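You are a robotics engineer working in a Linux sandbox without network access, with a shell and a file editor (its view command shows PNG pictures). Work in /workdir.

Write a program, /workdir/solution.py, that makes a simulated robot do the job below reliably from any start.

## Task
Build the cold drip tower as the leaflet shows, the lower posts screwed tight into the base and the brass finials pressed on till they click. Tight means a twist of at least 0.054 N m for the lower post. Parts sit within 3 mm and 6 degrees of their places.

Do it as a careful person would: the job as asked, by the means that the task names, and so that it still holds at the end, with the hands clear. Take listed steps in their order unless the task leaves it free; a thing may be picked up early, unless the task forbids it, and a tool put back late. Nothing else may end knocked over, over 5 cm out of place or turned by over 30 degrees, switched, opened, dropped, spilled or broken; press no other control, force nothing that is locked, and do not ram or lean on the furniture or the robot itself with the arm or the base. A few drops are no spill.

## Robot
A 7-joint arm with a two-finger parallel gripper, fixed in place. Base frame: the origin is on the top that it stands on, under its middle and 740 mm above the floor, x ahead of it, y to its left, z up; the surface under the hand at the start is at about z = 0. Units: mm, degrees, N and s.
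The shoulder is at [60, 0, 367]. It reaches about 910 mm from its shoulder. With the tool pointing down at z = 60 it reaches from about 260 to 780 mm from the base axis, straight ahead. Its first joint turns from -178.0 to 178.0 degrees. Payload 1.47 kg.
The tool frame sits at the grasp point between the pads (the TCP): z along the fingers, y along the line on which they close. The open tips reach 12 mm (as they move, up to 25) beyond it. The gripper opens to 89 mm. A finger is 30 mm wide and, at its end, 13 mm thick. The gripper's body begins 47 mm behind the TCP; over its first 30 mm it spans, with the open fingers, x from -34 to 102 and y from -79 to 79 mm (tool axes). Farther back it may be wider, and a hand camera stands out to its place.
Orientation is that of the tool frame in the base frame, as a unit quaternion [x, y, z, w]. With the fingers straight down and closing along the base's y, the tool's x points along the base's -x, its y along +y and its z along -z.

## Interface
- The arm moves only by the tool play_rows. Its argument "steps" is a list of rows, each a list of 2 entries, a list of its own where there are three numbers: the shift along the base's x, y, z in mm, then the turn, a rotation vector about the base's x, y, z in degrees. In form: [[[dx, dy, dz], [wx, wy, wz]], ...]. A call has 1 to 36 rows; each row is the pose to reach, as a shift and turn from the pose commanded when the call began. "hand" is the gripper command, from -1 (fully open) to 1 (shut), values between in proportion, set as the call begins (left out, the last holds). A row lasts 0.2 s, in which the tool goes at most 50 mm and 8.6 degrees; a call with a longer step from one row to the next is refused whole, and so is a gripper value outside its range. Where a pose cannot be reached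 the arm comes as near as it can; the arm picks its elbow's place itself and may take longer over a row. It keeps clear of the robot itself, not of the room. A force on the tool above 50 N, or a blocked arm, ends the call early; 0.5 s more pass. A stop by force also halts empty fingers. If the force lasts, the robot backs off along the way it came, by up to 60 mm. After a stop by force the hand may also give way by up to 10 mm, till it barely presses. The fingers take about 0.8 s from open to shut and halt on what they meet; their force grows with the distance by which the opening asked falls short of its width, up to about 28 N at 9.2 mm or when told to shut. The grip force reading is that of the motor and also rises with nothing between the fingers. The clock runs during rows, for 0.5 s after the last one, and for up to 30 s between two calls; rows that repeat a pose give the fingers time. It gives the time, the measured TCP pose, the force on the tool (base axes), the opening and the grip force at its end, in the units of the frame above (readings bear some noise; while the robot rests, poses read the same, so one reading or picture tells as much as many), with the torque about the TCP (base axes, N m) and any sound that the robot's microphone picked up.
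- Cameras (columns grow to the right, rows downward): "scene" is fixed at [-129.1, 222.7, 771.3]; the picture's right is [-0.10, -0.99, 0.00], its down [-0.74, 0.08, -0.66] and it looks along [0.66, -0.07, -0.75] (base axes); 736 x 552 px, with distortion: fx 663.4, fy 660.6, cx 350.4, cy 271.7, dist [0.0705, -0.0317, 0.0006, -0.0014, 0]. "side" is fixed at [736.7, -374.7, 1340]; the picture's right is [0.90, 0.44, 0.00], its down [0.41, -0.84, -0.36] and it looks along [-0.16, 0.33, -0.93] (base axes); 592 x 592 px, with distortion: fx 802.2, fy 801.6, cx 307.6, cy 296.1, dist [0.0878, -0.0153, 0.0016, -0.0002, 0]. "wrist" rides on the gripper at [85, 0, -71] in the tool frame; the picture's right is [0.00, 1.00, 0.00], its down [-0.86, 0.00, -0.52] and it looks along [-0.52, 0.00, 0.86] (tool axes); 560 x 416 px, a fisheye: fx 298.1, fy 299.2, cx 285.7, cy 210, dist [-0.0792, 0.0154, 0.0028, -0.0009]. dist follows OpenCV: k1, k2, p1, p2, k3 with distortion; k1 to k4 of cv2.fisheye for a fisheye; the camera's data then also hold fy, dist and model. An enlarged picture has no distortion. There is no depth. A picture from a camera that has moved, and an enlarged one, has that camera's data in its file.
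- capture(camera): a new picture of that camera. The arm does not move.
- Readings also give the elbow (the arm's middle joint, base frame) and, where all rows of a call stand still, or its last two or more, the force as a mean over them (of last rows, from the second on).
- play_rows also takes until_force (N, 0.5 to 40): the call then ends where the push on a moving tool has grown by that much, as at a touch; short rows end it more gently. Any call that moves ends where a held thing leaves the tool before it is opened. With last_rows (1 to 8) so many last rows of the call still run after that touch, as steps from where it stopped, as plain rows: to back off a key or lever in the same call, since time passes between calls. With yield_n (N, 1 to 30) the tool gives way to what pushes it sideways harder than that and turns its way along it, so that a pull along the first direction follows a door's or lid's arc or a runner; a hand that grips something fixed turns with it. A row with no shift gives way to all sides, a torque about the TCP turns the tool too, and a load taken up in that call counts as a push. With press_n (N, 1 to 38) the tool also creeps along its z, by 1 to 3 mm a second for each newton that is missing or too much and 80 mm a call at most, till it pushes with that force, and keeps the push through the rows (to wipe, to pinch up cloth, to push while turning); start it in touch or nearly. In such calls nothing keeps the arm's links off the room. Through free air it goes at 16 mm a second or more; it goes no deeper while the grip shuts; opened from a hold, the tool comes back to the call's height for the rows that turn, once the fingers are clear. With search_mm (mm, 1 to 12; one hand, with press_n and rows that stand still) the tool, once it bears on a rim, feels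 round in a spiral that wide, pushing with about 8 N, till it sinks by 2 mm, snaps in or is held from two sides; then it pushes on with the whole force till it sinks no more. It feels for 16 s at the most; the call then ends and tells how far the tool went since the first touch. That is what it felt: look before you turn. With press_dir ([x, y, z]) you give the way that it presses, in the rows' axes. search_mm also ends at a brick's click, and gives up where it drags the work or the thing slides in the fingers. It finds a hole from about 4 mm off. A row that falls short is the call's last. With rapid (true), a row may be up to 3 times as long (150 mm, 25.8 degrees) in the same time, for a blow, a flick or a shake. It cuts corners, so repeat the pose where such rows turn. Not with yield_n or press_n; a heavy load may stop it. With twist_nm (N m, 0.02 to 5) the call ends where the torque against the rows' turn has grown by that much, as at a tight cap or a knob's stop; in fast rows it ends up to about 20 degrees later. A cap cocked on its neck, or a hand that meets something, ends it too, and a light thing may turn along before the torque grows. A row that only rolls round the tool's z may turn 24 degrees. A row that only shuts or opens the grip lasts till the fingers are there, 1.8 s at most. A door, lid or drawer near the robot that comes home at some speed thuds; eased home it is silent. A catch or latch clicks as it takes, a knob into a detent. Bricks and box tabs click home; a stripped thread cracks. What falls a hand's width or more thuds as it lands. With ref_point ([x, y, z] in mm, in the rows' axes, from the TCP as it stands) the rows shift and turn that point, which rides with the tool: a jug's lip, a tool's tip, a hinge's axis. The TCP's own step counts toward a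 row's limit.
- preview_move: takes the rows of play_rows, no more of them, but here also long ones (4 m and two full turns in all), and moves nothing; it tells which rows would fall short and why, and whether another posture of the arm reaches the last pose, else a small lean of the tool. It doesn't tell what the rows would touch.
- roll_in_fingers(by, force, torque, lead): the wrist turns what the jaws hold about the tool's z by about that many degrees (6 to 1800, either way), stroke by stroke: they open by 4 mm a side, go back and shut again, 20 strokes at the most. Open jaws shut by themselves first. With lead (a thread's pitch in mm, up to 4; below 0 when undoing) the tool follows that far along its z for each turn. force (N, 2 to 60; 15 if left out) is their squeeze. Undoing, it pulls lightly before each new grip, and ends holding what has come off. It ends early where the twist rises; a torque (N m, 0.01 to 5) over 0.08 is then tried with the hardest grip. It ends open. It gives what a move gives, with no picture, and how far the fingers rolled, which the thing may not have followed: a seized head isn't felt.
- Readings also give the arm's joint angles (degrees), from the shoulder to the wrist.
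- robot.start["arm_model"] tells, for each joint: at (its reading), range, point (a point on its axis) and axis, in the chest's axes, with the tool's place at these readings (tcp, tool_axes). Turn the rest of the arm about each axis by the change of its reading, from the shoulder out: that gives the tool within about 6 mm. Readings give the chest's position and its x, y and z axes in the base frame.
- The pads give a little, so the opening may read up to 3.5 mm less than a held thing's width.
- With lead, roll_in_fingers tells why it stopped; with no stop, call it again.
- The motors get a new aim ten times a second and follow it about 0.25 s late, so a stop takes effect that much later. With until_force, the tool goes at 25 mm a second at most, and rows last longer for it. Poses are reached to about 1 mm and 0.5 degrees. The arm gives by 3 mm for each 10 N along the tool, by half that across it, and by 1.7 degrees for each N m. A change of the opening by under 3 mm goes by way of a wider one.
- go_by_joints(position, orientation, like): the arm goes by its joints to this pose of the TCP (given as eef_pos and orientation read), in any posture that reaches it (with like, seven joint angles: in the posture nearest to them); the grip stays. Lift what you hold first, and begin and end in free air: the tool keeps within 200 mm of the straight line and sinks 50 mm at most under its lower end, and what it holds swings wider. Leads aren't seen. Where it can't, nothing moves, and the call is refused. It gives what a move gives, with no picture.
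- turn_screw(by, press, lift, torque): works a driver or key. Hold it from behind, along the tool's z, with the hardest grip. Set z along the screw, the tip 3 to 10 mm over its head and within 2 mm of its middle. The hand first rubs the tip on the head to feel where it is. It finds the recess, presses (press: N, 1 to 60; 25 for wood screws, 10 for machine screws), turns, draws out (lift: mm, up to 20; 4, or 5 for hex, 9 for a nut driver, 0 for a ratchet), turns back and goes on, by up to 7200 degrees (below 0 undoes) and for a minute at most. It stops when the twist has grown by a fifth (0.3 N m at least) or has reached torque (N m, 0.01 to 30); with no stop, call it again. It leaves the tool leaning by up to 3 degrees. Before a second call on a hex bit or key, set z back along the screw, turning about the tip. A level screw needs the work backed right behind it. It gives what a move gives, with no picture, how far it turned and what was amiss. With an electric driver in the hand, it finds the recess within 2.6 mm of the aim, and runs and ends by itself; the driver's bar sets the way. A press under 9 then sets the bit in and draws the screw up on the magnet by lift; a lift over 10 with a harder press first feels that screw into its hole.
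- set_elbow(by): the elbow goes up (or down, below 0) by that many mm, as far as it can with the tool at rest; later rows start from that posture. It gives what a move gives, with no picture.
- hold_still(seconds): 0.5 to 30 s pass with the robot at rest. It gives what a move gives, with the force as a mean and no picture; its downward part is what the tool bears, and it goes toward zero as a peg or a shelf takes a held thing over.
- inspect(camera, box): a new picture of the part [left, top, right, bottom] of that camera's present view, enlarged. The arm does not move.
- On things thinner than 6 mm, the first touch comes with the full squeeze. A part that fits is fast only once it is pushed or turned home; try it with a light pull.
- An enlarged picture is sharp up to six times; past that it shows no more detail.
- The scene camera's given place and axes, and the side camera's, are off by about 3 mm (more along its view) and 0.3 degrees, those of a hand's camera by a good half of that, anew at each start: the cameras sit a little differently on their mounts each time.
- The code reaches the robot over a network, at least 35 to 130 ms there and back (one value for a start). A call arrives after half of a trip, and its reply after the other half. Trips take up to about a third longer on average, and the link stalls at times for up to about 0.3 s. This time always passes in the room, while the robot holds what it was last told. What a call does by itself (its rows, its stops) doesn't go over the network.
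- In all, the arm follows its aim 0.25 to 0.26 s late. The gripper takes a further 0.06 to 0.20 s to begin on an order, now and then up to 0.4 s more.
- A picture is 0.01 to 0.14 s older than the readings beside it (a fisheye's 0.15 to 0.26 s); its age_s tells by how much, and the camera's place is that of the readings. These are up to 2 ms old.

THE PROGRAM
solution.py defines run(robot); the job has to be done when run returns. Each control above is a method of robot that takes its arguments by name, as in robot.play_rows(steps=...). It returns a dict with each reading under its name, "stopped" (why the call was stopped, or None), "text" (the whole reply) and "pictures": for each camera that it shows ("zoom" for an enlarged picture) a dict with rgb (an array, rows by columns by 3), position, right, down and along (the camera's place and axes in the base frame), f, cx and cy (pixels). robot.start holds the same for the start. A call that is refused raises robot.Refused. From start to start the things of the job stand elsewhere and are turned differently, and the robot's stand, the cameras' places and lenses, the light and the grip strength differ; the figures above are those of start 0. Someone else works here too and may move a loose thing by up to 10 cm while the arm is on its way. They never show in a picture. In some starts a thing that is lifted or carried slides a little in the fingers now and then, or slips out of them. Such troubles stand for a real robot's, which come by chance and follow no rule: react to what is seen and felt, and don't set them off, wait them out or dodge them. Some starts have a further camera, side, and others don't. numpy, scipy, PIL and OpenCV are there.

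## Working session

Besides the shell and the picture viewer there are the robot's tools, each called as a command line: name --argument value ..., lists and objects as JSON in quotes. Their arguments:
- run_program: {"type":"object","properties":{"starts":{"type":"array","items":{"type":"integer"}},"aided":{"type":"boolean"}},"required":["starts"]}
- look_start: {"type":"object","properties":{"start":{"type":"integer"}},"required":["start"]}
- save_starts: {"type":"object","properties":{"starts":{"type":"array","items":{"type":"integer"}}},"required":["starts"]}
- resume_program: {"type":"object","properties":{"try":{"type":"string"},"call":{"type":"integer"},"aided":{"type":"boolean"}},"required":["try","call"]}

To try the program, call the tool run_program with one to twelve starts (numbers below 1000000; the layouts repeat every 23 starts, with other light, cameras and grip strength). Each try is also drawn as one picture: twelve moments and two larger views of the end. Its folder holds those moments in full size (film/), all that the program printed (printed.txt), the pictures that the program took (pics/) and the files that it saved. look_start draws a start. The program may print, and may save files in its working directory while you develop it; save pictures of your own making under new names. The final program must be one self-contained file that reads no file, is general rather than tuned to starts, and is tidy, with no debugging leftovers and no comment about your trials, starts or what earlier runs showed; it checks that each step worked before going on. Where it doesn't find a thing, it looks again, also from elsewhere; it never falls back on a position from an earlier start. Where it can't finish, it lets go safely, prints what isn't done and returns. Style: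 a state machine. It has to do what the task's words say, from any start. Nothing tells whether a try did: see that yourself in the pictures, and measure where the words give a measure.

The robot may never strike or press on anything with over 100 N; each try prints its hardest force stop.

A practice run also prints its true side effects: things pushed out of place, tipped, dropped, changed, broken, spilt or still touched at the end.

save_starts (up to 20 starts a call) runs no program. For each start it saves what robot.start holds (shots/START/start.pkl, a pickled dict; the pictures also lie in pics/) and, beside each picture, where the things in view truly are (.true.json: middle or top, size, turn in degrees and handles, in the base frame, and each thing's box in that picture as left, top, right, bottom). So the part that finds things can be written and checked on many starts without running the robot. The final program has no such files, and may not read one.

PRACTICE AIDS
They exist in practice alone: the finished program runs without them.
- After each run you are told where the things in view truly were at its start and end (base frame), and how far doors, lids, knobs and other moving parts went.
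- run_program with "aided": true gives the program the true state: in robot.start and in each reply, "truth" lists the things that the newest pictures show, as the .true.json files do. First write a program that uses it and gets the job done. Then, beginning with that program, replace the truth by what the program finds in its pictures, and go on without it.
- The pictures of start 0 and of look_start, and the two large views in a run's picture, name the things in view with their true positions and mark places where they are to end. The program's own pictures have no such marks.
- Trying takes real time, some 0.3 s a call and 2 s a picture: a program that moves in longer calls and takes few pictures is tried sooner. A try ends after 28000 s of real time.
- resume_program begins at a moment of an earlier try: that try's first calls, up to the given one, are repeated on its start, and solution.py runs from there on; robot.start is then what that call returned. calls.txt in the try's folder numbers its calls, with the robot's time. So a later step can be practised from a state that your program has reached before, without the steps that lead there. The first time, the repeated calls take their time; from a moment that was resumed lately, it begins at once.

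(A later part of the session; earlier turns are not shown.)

```bash
cd /workdir; wc -l src/*.py; ls dev runs | head -100
```

```text
  476 src/1_geometry.py
  631 src/2_vision.py
  300 src/3_planning.py
  558 src/4_machine.py
 1965 total
dev:
build.sh
cal.py
core.py
data.py
e1.py
e2.py
e3.py
e4.py
ed.py
err.py
geo.py
h_drop.py
h_hand.py
h_ref.py
h_survey.py
harness.py
held.py
kin.py
kin0.py
mock.py
mont.py
pecks.py
pics.py
pre.py
shapes0.py
show.py
sol.py
sum.sh
t1.py
x2.py
x3.py
xlib.py

runs:
003_start11
004_start2
005_start21
006_start21
007_start21
008_start21
009_start17
009_start20
009_start4
009_start6
010_start0
010_start1
010_start10
010_start11
010_start12
010_start2
010_start21
010_start3
010_start5
010_start7
010_start8
010_start9
011_start21
012_start21
013_start21
014_start21
015_start21
016_start21
017_start21
018_start21
019_start21
020_start21
021_start21
023_start6
024_start0
024_start10
024_start11
024_start17
024_start19
024_start2
024_start20
024_start4
025_start0
025_start11
026_start0
026_start25
026_start27
026_start29
027_start33
027_start48
027_start50
027_start52
028_start24
028_start26
028_start28
028_start30
029_start0
```

```bash
cd /workdir; cat src/1_geometry.py
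```

```text
"""Builds the cold drip tower of the leaflet.

The file has four sections: geometry, vision, planning and the state machine that does the job.
Lengths are in mm and angles in degrees. A pose is a 4 x 4 matrix in the robot's base frame.
"""
import heapq
import itertools
import re
from collections import Counter, namedtuple
from functools import cache, cached_property

import cv2
import numpy as np
from numpy.linalg import inv, norm
from scipy import fft, ndimage
from scipy.spatial.transform import Rotation

# ------------------------------------------------------------------------------------------------
# Geometry
# ------------------------------------------------------------------------------------------------

X, Y, Z = np.eye(3)


def unit(vectors):
    vectors = np.asarray(vectors, float)
    return vectors / (norm(vectors, axis=-1, keepdims=True) + 1e-12)


def shift(offset):
    offset = np.asarray(offset, float)
    pose = np.tile(np.eye(4), offset.shape[:-1] + (1, 1))
    pose[..., :3, 3] = offset
    return pose


def turn(axis, degrees):
    angle = np.radians(degrees)[..., None, None]
    x, y, z = unit(axis)
    cross = np.array([[0, -z, y], [z, 0, -x], [-y, x, 0]])
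    pose = shift(np.zeros(angle.shape[:-2] + (3,)))
    pose[..., :3, :3] += np.sin(angle) * cross + (1 - np.cos(angle)) * cross @ cross
    return pose


def frame(origin, axis, across=Y):
    """The pose at origin whose z is axis and whose y is as near to across as may be."""
    pose, z = shift(origin), unit(axis)
    x = unit(np.cross(across, z))
    pose[:3, :3] = np.column_stack([x, np.cross(z, x), z])
    return pose


def transform(pose, points):
    return np.asarray(points, float) @ np.swapaxes(pose[..., :3, :3], -1, -2) + (
        pose[:3, 3] if pose.ndim == 2 else pose[..., None, :3, 3])


def twist(start, goal):
    """The shift and the rotation vector that lead from one pose to another."""
    rotation = cv2.Rodrigues(goal[:3, :3] @ start[:3, :3].T)[0].ravel()
    return np.r_[goal[:3, 3] - start[:3, 3], np.degrees(rotation)]


def twisted(pose, change):
    result = shift(pose[:3, 3] + change[:3])
    result[:3, :3] = cv2.Rodrigues(np.radians(change[3:]))[0] @ pose[:3, :3]
    return result


def angle_between(a, b):
    return np.degrees(np.arccos(np.clip(np.sum(unit(a) * unit(b), -1), -1, 1)))


def circle(count):
    angles = np.linspace(0, 2 * np.pi, count, endpoint=False)
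    return np.column_stack([np.cos(angles), np.sin(angles), np.zeros(count)])


def lattice(*axes):
    return np.stack(np.meshgrid(*axes, indexing="ij"), -1).astype(float)


BRASS, WALNUT, GLASS, PALE = range(4)
NEAR = 40.0  # clearances beyond this are not told apart


class Shape:
    """A thing that is round about its z axis, given by its outline of (radius, height) corners.

    brass lists the spans of height that are of brass. rings lists further circles that show on
    it, as (x, y, height, radius). grips lists the spans of height that the fingers may hold.
    """

    def __init__(self, name, material, outline, brass=(), rings=(), grips=()):
        self.name, self.material, self.rings, self.grips = name, material, rings, grips
        self.outline = np.array(outline, float)
        self.sides = np.diff(self.outline, axis=0)
        self.normals = unit(self.sides[:, ::-1] * [1, -1])
        self.radius, self.height = self.outline.max(0)
        self.size = np.hypot(self.radius, self.height / 2)
        self.circles = self.outline[:, :1, None] * circle(20) + self.outline[:, 1:, None] * Z
        self.holes = np.array([ring[:3] for ring in rings if ring[0] or ring[1]])
        self.bands = [(i, BRASS if any(a <= low < b for a, b in brass) else material)
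                      for i, low in enumerate(self.outline[:-1, 1]) if self.sides[i, 1] > 0]
        self.materials = sorted({material for _, material in self.bands})

    @cached_property
    def distances(self):
        """The signed distance to the outline, by half millimetres of radius and height."""
        grid = lattice(np.arange(0, self.radius + NEAR, 0.5), np.arange(-NEAR, self.height + NEAR, 0.5))
        distance, inside = np.full(grid.shape[:2], np.inf), np.zeros(grid.shape[:2], bool)
        for corner, side in zip(self.outline, self.sides):
            offset = grid - corner
            along = np.clip(offset @ side / (side @ side), 0, 1)
            distance = np.minimum(distance, norm(offset - along[..., None] * side, axis=-1))
            if side[1]:
                level = (offset[..., 1] + 1e-3) / side[1]
                inside ^= (level >= 0) & (level < 1) & (offset[..., 0] < level * side[0])
        return np.where(inside, -distance, distance)

    @cached_property
    def skin(self):
        """Points all over the outside, as balls of no radius."""
        points = []
        for i, _ in self.bands:
            count = 2 + int(norm(self.sides[i]) / 12)
            for radius, height in np.linspace(self.outline[i], self.outline[i + 1], count):
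                points.append(circle(6 + int(radius / 2)) * radius + height * Z)
        points = np.concatenate(points)
        points = points[np.unique(np.round(points / 2.5), axis=0, return_index=True)[1]]
        return np.c_[points, np.zeros(len(points))]

    @cached_property
    def resting_lean(self):
        """The angle from upright at which the shape lies on its side."""
        leans = np.arange(50, 131)
        ups = np.column_stack([-np.sin(np.radians(leans)), np.cos(np.radians(leans))])
        return leans[np.argmax(np.min(ups @ (self.outline - [0, self.height / 2]).T, 1))]

    def distance(self, points):
        cell = 2 * np.array([np.hypot(points[:, 0], points[:, 1]), points[:, 2] + NEAR])
        inner = np.clip(np.rint(cell), 0, np.array(self.distances.shape)[:, None] - 1).astype(int)
        distance = self.distances[inner[0], inner[1]] + np.abs(cell - inner).max(0) / 2
        inside = np.flatnonzero(distance < 0)
        if len(self.holes) and len(inside):
            from_holes = norm(points[inside, None, :2] - self.holes[:, :2], axis=2).min(1)
            distance[inside] = np.maximum(distance[inside], 4.5 - from_holes)
        return distance

    def hides(self, points, eye):
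        """Which of the points this shape hides from the eye."""
        ray = eye - points
        rise = np.where(np.abs(ray[:, 2:]) < 1e-4, 1e-4, ray[:, 2:])
        first, span = (self.outline[:-1, 1] - points[:, 2:]) / rise, self.sides[:, 1] / rise
        x, y = points[:, :1] + first * ray[:, :1], points[:, 1:2] + first * ray[:, 1:2]
        dx, dy = span * ray[:, :1], span * ray[:, 1:2]
        r, dr = self.outline[:-1, 0], self.sides[:, 0]
        a, b, c = dx * dx + dy * dy - dr * dr + 1e-12, x * dx + y * dy - r * dr, x * x + y * y - r * r
        square = b * b - a * c
        roots = (-b + np.multiply.outer([1, -1], np.sqrt(np.maximum(square, 0)))) / a
        way = first + roots * span
        return ((square > 0) & (roots >= 0) & (roots <= 1) & (way > 0) & (way < 1)).any((0, 2))

    def contour(self, eye, gap):
        """Points, gap apart, on the edges that the eye sees, and the edges' directions there."""
        reach, bearing = np.hypot(eye[0], eye[1]) + 1e-9, np.arctan2(eye[1], eye[0])
        found = []
        for (r, h), before, after in zip(self.outline[1:-1], self.normals, self.normals[1:]):
            out = circle(max(10, int(2 * np.pi * r / gap)))
            if before @ after > 0.8:
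                sight = np.column_stack([out @ eye - r, np.full(len(out), eye[2] - h)])
                out = out[(sight @ before) * (sight @ after) < 0]
            normal = unit(before + after)
            found.append((out * r + h * Z, np.cross(Z, out), out * normal[0] + normal[1] * Z))
        for (r, h), (dr, dh), (nr, nh) in zip(self.outline, self.sides, self.normals):
            if dh == 0 or (dh < 0 and self.material != GLASS):
                continue
            cosine = (nr * r - nh * (eye[2] - h)) / (nr * reach)
            count = max(1, int(np.hypot(dr, dh) / gap))
            share = (np.arange(count)[:, None] + 0.5) / count
            for side in (1, -1) if abs(cosine) < 1 else ():
                angle = bearing + side * np.arccos(cosine)
                out = np.tile([np.cos(angle), np.sin(angle), 0], (count, 1))
                found.append(((r + share * dr) * out + (h + share * dh) * Z,
                              unit(dr * out + dh * Z), nr * out + nh * Z))
        for x, y, h, r in self.rings:
            out = circle(max(10, int(2 * np.pi * r / gap)))
            found.append((out * r + [x, y, h], np.cross(Z, out), 0 * out + Z if x or y else out))
        points, directions, normals = map(np.concatenate, zip(*found))
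        if self.material == GLASS:
            return points, directions
        seen = ~self.hides(points + 0.12 * normals, eye)
        return points[seen], directions[seen]


class Block:
    """A box with rounded corners, about the origin."""

    def __init__(self, half, rounding=0.0):
        self.half, self.rounding = np.array(half, float), rounding
        self.height, self.size = 0.0, norm(half) + rounding

    def distance(self, points):
        beyond = np.abs(points) - self.half
        return norm(np.maximum(beyond, 0), axis=1) + np.minimum(beyond.max(1), 0) - self.rounding


class Body:
    """A shape at a pose, with the views in which it was seen there."""

    def __init__(self, shape, pose, views=()):
        self.shape, self.pose, self.views = shape, pose, list(views)

    @property
    def axis(self):
        return self.pose[:3, 2]

    @property
    def centre(self):
        return self.pose[:3, 3] + self.axis * self.shape.height / 2

    @property
    def skin(self):
        return carried(self.pose, self.shape.skin)

    def local(self, points):
        return (points - self.pose[:3, 3]) @ self.pose[:3, :3]


def posed(shape, centre, axis):
    """A body with that centre and axis, and with its y axis level."""
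    across = np.cross(Z, axis)
    origin = centre - unit(axis) * shape.height / 2
    return Body(shape, frame(origin, axis, across if norm(across) > 1e-6 else Y))


def clearance(balls, bodies):
    """The least gap between each set of balls (x, y, z, radius) and the bodies."""
    flat = balls.reshape(-1, 4)
    points, radii = flat[:, :3], flat[:, 3]
    gaps = np.full(len(flat), NEAR)
    squares = np.einsum("ij,ij->i", points, points)
    centres, sizes = np.array([body.centre for body in bodies]), [body.shape.size for body in bodies]
    reach = radii.max(initial=0) + NEAR
    beyond = centres - centres.clip(points.min(0, initial=np.inf), points.max(0, initial=-np.inf))
    for i in np.flatnonzero(norm(beyond, axis=1) < np.add(sizes, reach)):
        body, centre = bodies[i], centres[i]
        apart = squares - 2 * (points @ centre) + centre @ centre
        near = np.flatnonzero(apart < (radii + body.shape.size + NEAR) ** 2)
        if len(near):
            distance = body.shape.distance(body.local(points[near]))
            gaps[near] = np.minimum(gaps[near], distance - radii[near])
    return gaps.reshape(balls.shape[:-1]).min(-1)


def carried(poses, balls):
    """The balls (x, y, z, radius) as they lie when their frame is at each of the poses."""
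    centres = transform(poses, balls[:, :3])
    return np.concatenate([centres, np.broadcast_to(balls[:, 3:], centres.shape[:-1] + (1,))], -1)


# The kit's parts.

CORNERS = 58 * circle(12)[[3, 7, 11]]  # where the posts stand, from the tower's axis


def corner_rings(height, radius):
    return [(x, y, height, radius) for x, y, _ in CORNERS]


BASE = Shape("base", WALNUT, [(0, 0), (75.7, 0), (75.7, 20), (29, 20), (29, 11), (0, 11)],
             rings=corner_rings(20, 4.3) + corner_rings(20, 6.3) + [(0, 0, 11.3, 75.7)])
CARAFE = Shape("carafe", GLASS, [
    (0, 0), (26, 0), (28, 2), (28, 44), (21, 58), (21, 62), (23, 68), (21, 68), (19, 62), (19, 58),
    (26, 44), (26, 4), (0, 4)], grips=[(10, 44)])
LOWER = Shape("lower post", WALNUT, [
    (0, 0), (4, 0), (4, 11), (7.5, 11), (7.5, 99), (4, 99), (4, 121.7), (2.7, 123), (0, 123)],
    brass=[(0, 11), (99, 123)], grips=[(45, 99)])
WIDE = Shape("wide shelf", WALNUT, [(23.8, 0), (71, 0), (71, 8), (23.8, 8), (23.8, 0)],
             rings=corner_rings(8, 4.75))
GROUNDS = Shape("grounds glass", GLASS, [
    (2, 0), (5, 0), (5, 6), (21.5, 6), (23, 7.5), (23, 30), (27, 30), (27, 63.3), (24.6, 63.3),
    (24.6, 34), (20.6, 34), (20.6, 9.5), (2, 9.5), (2, 0)], grips=[(32, 63)])
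FILTER = Shape("filter", PALE, [
    (0, 0), (18.3, 0), (19.5, 1.2), (19.5, 4.7), (2, 4.7), (2, 32), (6, 32), (6, 42.5), (4.5, 44),
    (0, 44)], grips=[(32, 43)])
SPREADER = Shape("spreader", PALE, [
    (0, 0), (22.5, 0), (24, 1.5), (24, 6), (27, 6), (27, 8.8), (10, 8.8), (10, 21), (7, 21), (7, 9),
    (0, 9)], grips=[(10, 21)])
UPPER = Shape("upper post", WALNUT, [
    (0, 0), (7.5, 0), (7.5, 18), (7.5, 80), (4, 80), (4, 98.8), (2.8, 100), (0, 100)],
    brass=[(0, 18), (80, 100)], rings=[(0, 0, 18, 7.5)], grips=[(30, 80)])
NARROW = Shape("narrow shelf", WALNUT, [(12.7, 0), (71, 0), (71, 8), (12.7, 8), (12.7, 0)],
               rings=corner_rings(8, 4.75))
FINIAL = Shape("finial", BRASS, [
    (0, 0), (8, 0), (8, 11), (8.85, 13.3), (9.1, 15.3), (8.65, 18.1), (7.35, 20.65), (5.35, 22.65),
    (2.8, 23.95), (0, 24.4)], grips=[(5, 19)])
VALVE = Shape("valve", BRASS, [
    (0, 0), (2, 0), (3, 1), (3, 10), (10, 10), (12, 12), (12, 30.3), (17, 30.3), (17, 44.6), (16, 46),
    (11.6, 46), (10.4, 45), (10.4, 32), (0, 32)], grips=[(32, 45), (13, 29)])
WATER = Shape("water glass", GLASS, [
    (7, 0), (10, 0), (10, 16), (29, 34), (29, 86), (26.7, 86), (26.7, 35), (7, 17), (7, 0)],
    rings=[(0, 0, height, 29) for height in (46, 60, 74)], grips=[(36, 86)])
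LID = Shape("lid", WALNUT, [
    (0, 0), (24.7, 0), (26.2, 1.5), (26.2, 7.5), (29, 7.5), (29, 12), (27.5, 13.5), (8, 13.5),
    (8, 27.2), (6.2, 29), (0, 29)], brass=[(13.5, 29)], grips=[(15, 28)])

POSTS = (LOWER, UPPER)
STEADY = (CARAFE, WIDE, FILTER, SPREADER, UPPER, NARROW, FINIAL, LID)  # may be stood on the board

# The leaflet's steps. A part's foot ends at offset from the foot of the part that it sits on: that
# of an earlier step, or the base (None). It goes in by entry on its way there, and is let go when
# short of it by short: a lower post has still to be screwed in, and the filter is out of reach.
Step = namedtuple("Step", "shape support offset entry short", defaults=[0])
STEPS = [
    Step(CARAFE, None, 11 * Z, 9),
    *[Step(LOWER, None, corner + 9 * Z, 11, 4) for corner in CORNERS],
    Step(WIDE, None, 108 * Z, 24),
    Step(GROUNDS, 4, -22 * Z, 30),
    Step(FILTER, 5, 9.5 * Z, 54, 18),
    Step(SPREADER, 5, 57.3 * Z, 6),
    *[Step(UPPER, 1 + i, 107 * Z, 16) for i in range(3)],
    Step(NARROW, None, 196 * Z, 20),
    *[Step(FINIAL, 8 + i, 88 * Z, 12) for i in range(3)],
    Step(VALVE, 11, -22 * Z, 30),
    Step(WATER, 15, 32 * Z, 14),
    Step(LID, 16, 78.5 * Z, 7.5),
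]


def nominal_foot(index):
    return 0 * Z if index is None else STEPS[index].offset + nominal_foot(STEPS[index].support)


# The kit's board and the room about it, from the foot of the base: x along the board, y to the wall.

BOARD = np.array([[-377, -96, -12], [382, 219, 0]])
TABLE = np.array([[-650, -133, -52], [540, 564, -12]])
WALL = np.array([[-900, 564, -52], [900, 700, 900]])
WALL_SHELF = np.array([[-600, 224, 653], [540, 564, 690]])
SHELF_OFFSETS = [(-290, -10), (290, -10)]
HOLDERS = [(-150, 62, 17, 12, 8), (150, 62, 15.5, 10.5, 15), (145, -32.5, 17.5, 12.6, 31),
           *[(x, 172, 9, 5, 13) for x in (-135, -85, -35)],
           *[(x, 172, 4, 0, 14) for x in (35, 85, 135)]]  # x, y, outer and inner radius, height
RAILS = [[(x + side - 4, y - 36, 0), (x + side + 4, y + 50, 14)] for x, y in SHELF_OFFSETS for side in (-38, 38)]
UNSEEN_FRONT = np.array([[-400, -133, -12], [540, 564, 135]])  # kept clear of till it has been seen
UNSEEN_BACK = np.array([[-500, 430, -12], [150, 564, 240]])
WORK_SPACE = np.array([[-400, -140, -10], [440, 330, 110]])
LEAFLET_WIDTH, LEAFLET_HEIGHT, LEAFLET_LEAN = 425, 310, 30


def box(pose, corners):
    low, high = np.array(corners, float)
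    return Body(Block((high - low) / 2), pose @ shift((high + low) / 2))


def holder(pose, x, y, outer, inner, height, material=WALNUT):
    outline = [(inner, 0), (outer, 0), (outer, height), (inner, height), (inner, 0)]
    return Body(Shape("holder", material, outline), pose @ shift([x, y, 0]))


# The robot.

SHOULDER = np.array([60.0, 0, 367])
UPPER_ARM, FOREARM, HAND = np.array([[52.5, 0, 293], [-77.5, 0, 342.5], [-76, 0, 246.8]])
JOINTS = [(SHOULDER, Z), (0 * Z, Y), (0 * Z, Z), (UPPER_ARM, Y), (FOREARM, Z), (0 * Z, Y), (HAND, Z)]
JOINT_LOW = np.array([-170, -60, -170, 30, -170, -60, -170])
JOINT_HIGH = np.array([170, 112, 170, 180, 170, 170, 170])
JOINT_STEP = 13  # the most that a joint should turn for a short step of the tool
ARM_BALLS = {
    2: [(-52, 0, 183, 52), (17, 45, 233, 48), (52, 45, 293, 50), (52, 0, 293, 52)],
    3: [(0, -60, 0, 50), (-40, -58, 50, 45), (-70, -20, 105, 45), (-77, 0, 160, 45),
        (-77, -65, 75, 14), (-77, 0, 85, 40)],
    4: [(0, 0, -150, 43), (0, -28, -105, 36), (0, -45, -55, 34), (0, -45, 0, 42)],
    5: [(0, 0, 0, 42), (0, 35, 0, 42), (-40, 30, -5, 42)]}
HAND_BALLS = [(0, 0, -252, 45), (0, 0, -212, 45), (0, 0, -172, 45), (0, 0, -135, 45), (0, 0, -73, 27),
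              (92, 0, -83, 28), (62, 0, -108, 20), (-36, 0, -92, 28), (-36, 0, -120, 28)]
SIDE_BALLS = [(0, 18, -105, 36), (0, 22, -73, 27), (0, 66, -53, 8), (0, 71, -73, 10), (0, 57, -86, 11),
              *[(x * side, y, z, radius) for side in (1, -1)
                for x, y, z, radius in ((16, 40, -54, 9), (16, 14, -55, 9), (14, 36, -80, 13))]]
STAND = [box(np.eye(4), [(-133, -132, 70), (143, 213, 102)]), holder(np.eye(4), 0, 0, 118, 0, 70),
         Body(Block((0, 0, 130), 68), shift([60, 0, 200])),
         Body(Block((0, 0, 450), 32), shift([-103, 163, 500]))]
FULL_OPENING = 88.9


def fingertip(opening):
    """How far the fingers reach beyond the TCP."""
    return np.sqrt(55 ** 2 - (opening / 2 - 8.985) ** 2) - 30.04


def finger_corners(opening, side):
    tip = fingertip(opening)
    return lattice([-15, 15], side * (opening / 2 + np.array([0, 13])), [tip, tip - 45]).reshape(-1, 3)


def hand_balls(opening):
    """Balls that fill the gripper and its camera, in the tool frame."""
    half, tip = opening / 2, fingertip(opening)
    balls = [(x, half + 6.5, tip - back, 6.5) for x in (-8.5, 0, 8.5) for back in (6.5, 16, 26, 36)]
    balls += [(x, half + out, tip - back, 0) for x in (-15, 0, 15) for out in (0, 13) for back in (0, 12)
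              if x or not back]
    balls += [(x, half + 10, tip - 47, 8) for x in (-5, 5)] + [(0, half + 24, tip - 62, 9)] + SIDE_BALLS
    return np.r_[balls, np.array(balls) * [1, -1, 1, 1], HAND_BALLS]


def link_poses(postures):
    """The poses of the seven links for each posture; the last is the tool's."""
    angles, pose, poses = np.asarray(postures, float) + [0, 0, 0, 0, 0, 0, 180], np.eye(4), []
    for i, (offset, axis) in enumerate(JOINTS):
        pose = pose @ shift(offset) @ turn(axis, angles[..., i])
        poses.append(pose)
    return poses


def arm_balls(postures):
    poses = link_poses(postures)
    return np.concatenate([carried(poses[i], np.array(balls, float)) for i, balls in ARM_BALLS.items()], -2)


def postures_for(tool):
    """Postures that reach the pose, one or two for each of many angles of the last joint."""
    q7 = np.repeat(np.radians(np.arange(-165, 166, 5)), 2)
    branch = np.tile([1, -1], len(q7) // 2)
    along = tool[:3, 2]
    out = np.cos(q7)[:, None] * tool[:3, 0] - np.sin(q7)[:, None] * tool[:3, 1]
    wrist = tool[:3, 3] - HAND[2] * along + HAND[0] * out - SHOULDER
    span, line = norm(wrist, axis=1), unit(wrist)
    a, b = norm(UPPER_ARM), norm(FOREARM)
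    skew_a, skew_b = np.arctan2(*UPPER_ARM[::2]), np.arctan2(*FOREARM[::2])
    ahead, aside = line @ along, np.sum(line * out, 1)
    with np.errstate(invalid="ignore"):
        q4 = np.arccos((span ** 2 - a * a - b * b) / (2 * a * b)) + skew_a - skew_b
        slant = np.arccos((span ** 2 + b * b - a * a) / (2 * span * b)) - skew_b
        q6 = np.arctan2(aside, ahead) + branch * np.arccos(np.cos(slant) / np.hypot(ahead, aside))
    q6 = (q6 + 2) % (2 * np.pi) - 2
    z4 = np.cos(q6)[:, None] * along + np.sin(q6)[:, None] * out
    y4 = np.cross(line, z4) / np.sin(slant)[:, None]
    x4, y6 = np.cross(y4, z4), np.cross(out, along)
    q5 = np.arctan2(-np.sum(y6 * x4, 1), np.sum(y6 * y4, 1))
    z3 = np.cos(q4)[:, None] * z4 - np.sin(q4)[:, None] * x4
    sign = np.where(np.sum(np.cross(Z, z3) * y4, 1) >= 0, 1, -1)
    q2 = sign * np.arccos(np.clip(z3[:, 2], -1, 1))
    q1 = np.arctan2(sign * z3[:, 1], sign * z3[:, 0])
    y2 = np.column_stack([-np.sin(q1), np.cos(q1), 0 * q1])
    q3 = np.arctan2(-np.sum(y4 * np.cross(y2, z3), 1), np.sum(y4 * y2, 1))
    postures = np.degrees(np.column_stack([q1, q2, q3, q4, q5, q6, q7]))
    facing = np.abs(q1 - np.arctan2(wrist[:, 1], wrist[:, 0])) < np.pi / 2
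    return postures[facing & in_range(postures, 4)]


def in_range(postures, spare=0):
    """Whether the joints are within their ends, and the forearm's bulge clear of the shoulder."""
    fold = postures[..., 3] + 12 * np.sin(np.radians(postures[..., 4])).clip(0)
    return np.all((postures > JOINT_LOW + spare) & (postures < JOINT_HIGH - spare), -1) & (fold < 181 - spare)


def follow(posture, goal):
    """The postures that the arm passes when rows lead it straight to the goal, or None if they cannot."""
    start = link_poses(posture)[-1]
    change, postures = twist(start, goal), [posture]
    for share in np.linspace(0, 1, 2 + int(max(norm(change[:3]) / 20, norm(change[3:]) / 5)))[1:]:
        for _ in range(6):
            links = np.array(link_poses(posture))
            error = twist(links[-1], twisted(start, share * change))
            if norm(error) < 0.5:
                break
            axes = np.array([link[:3, :3] @ axis for link, (_, axis) in zip(links, JOINTS)])
            sweeps = np.radians(np.cross(axes, links[-1, :3, 3] - links[:, :3, 3]))
            posture = posture + np.linalg.lstsq(np.c_[sweeps, axes].T, error, rcond=None)[0]
        if norm(error) >= 0.5 or not in_range(posture) or np.abs(posture - postures[-1]).max() > JOINT_STEP:
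            return None
        postures.extend(np.linspace(postures[-1], posture, 4)[1:])
    return np.array(postures)
```

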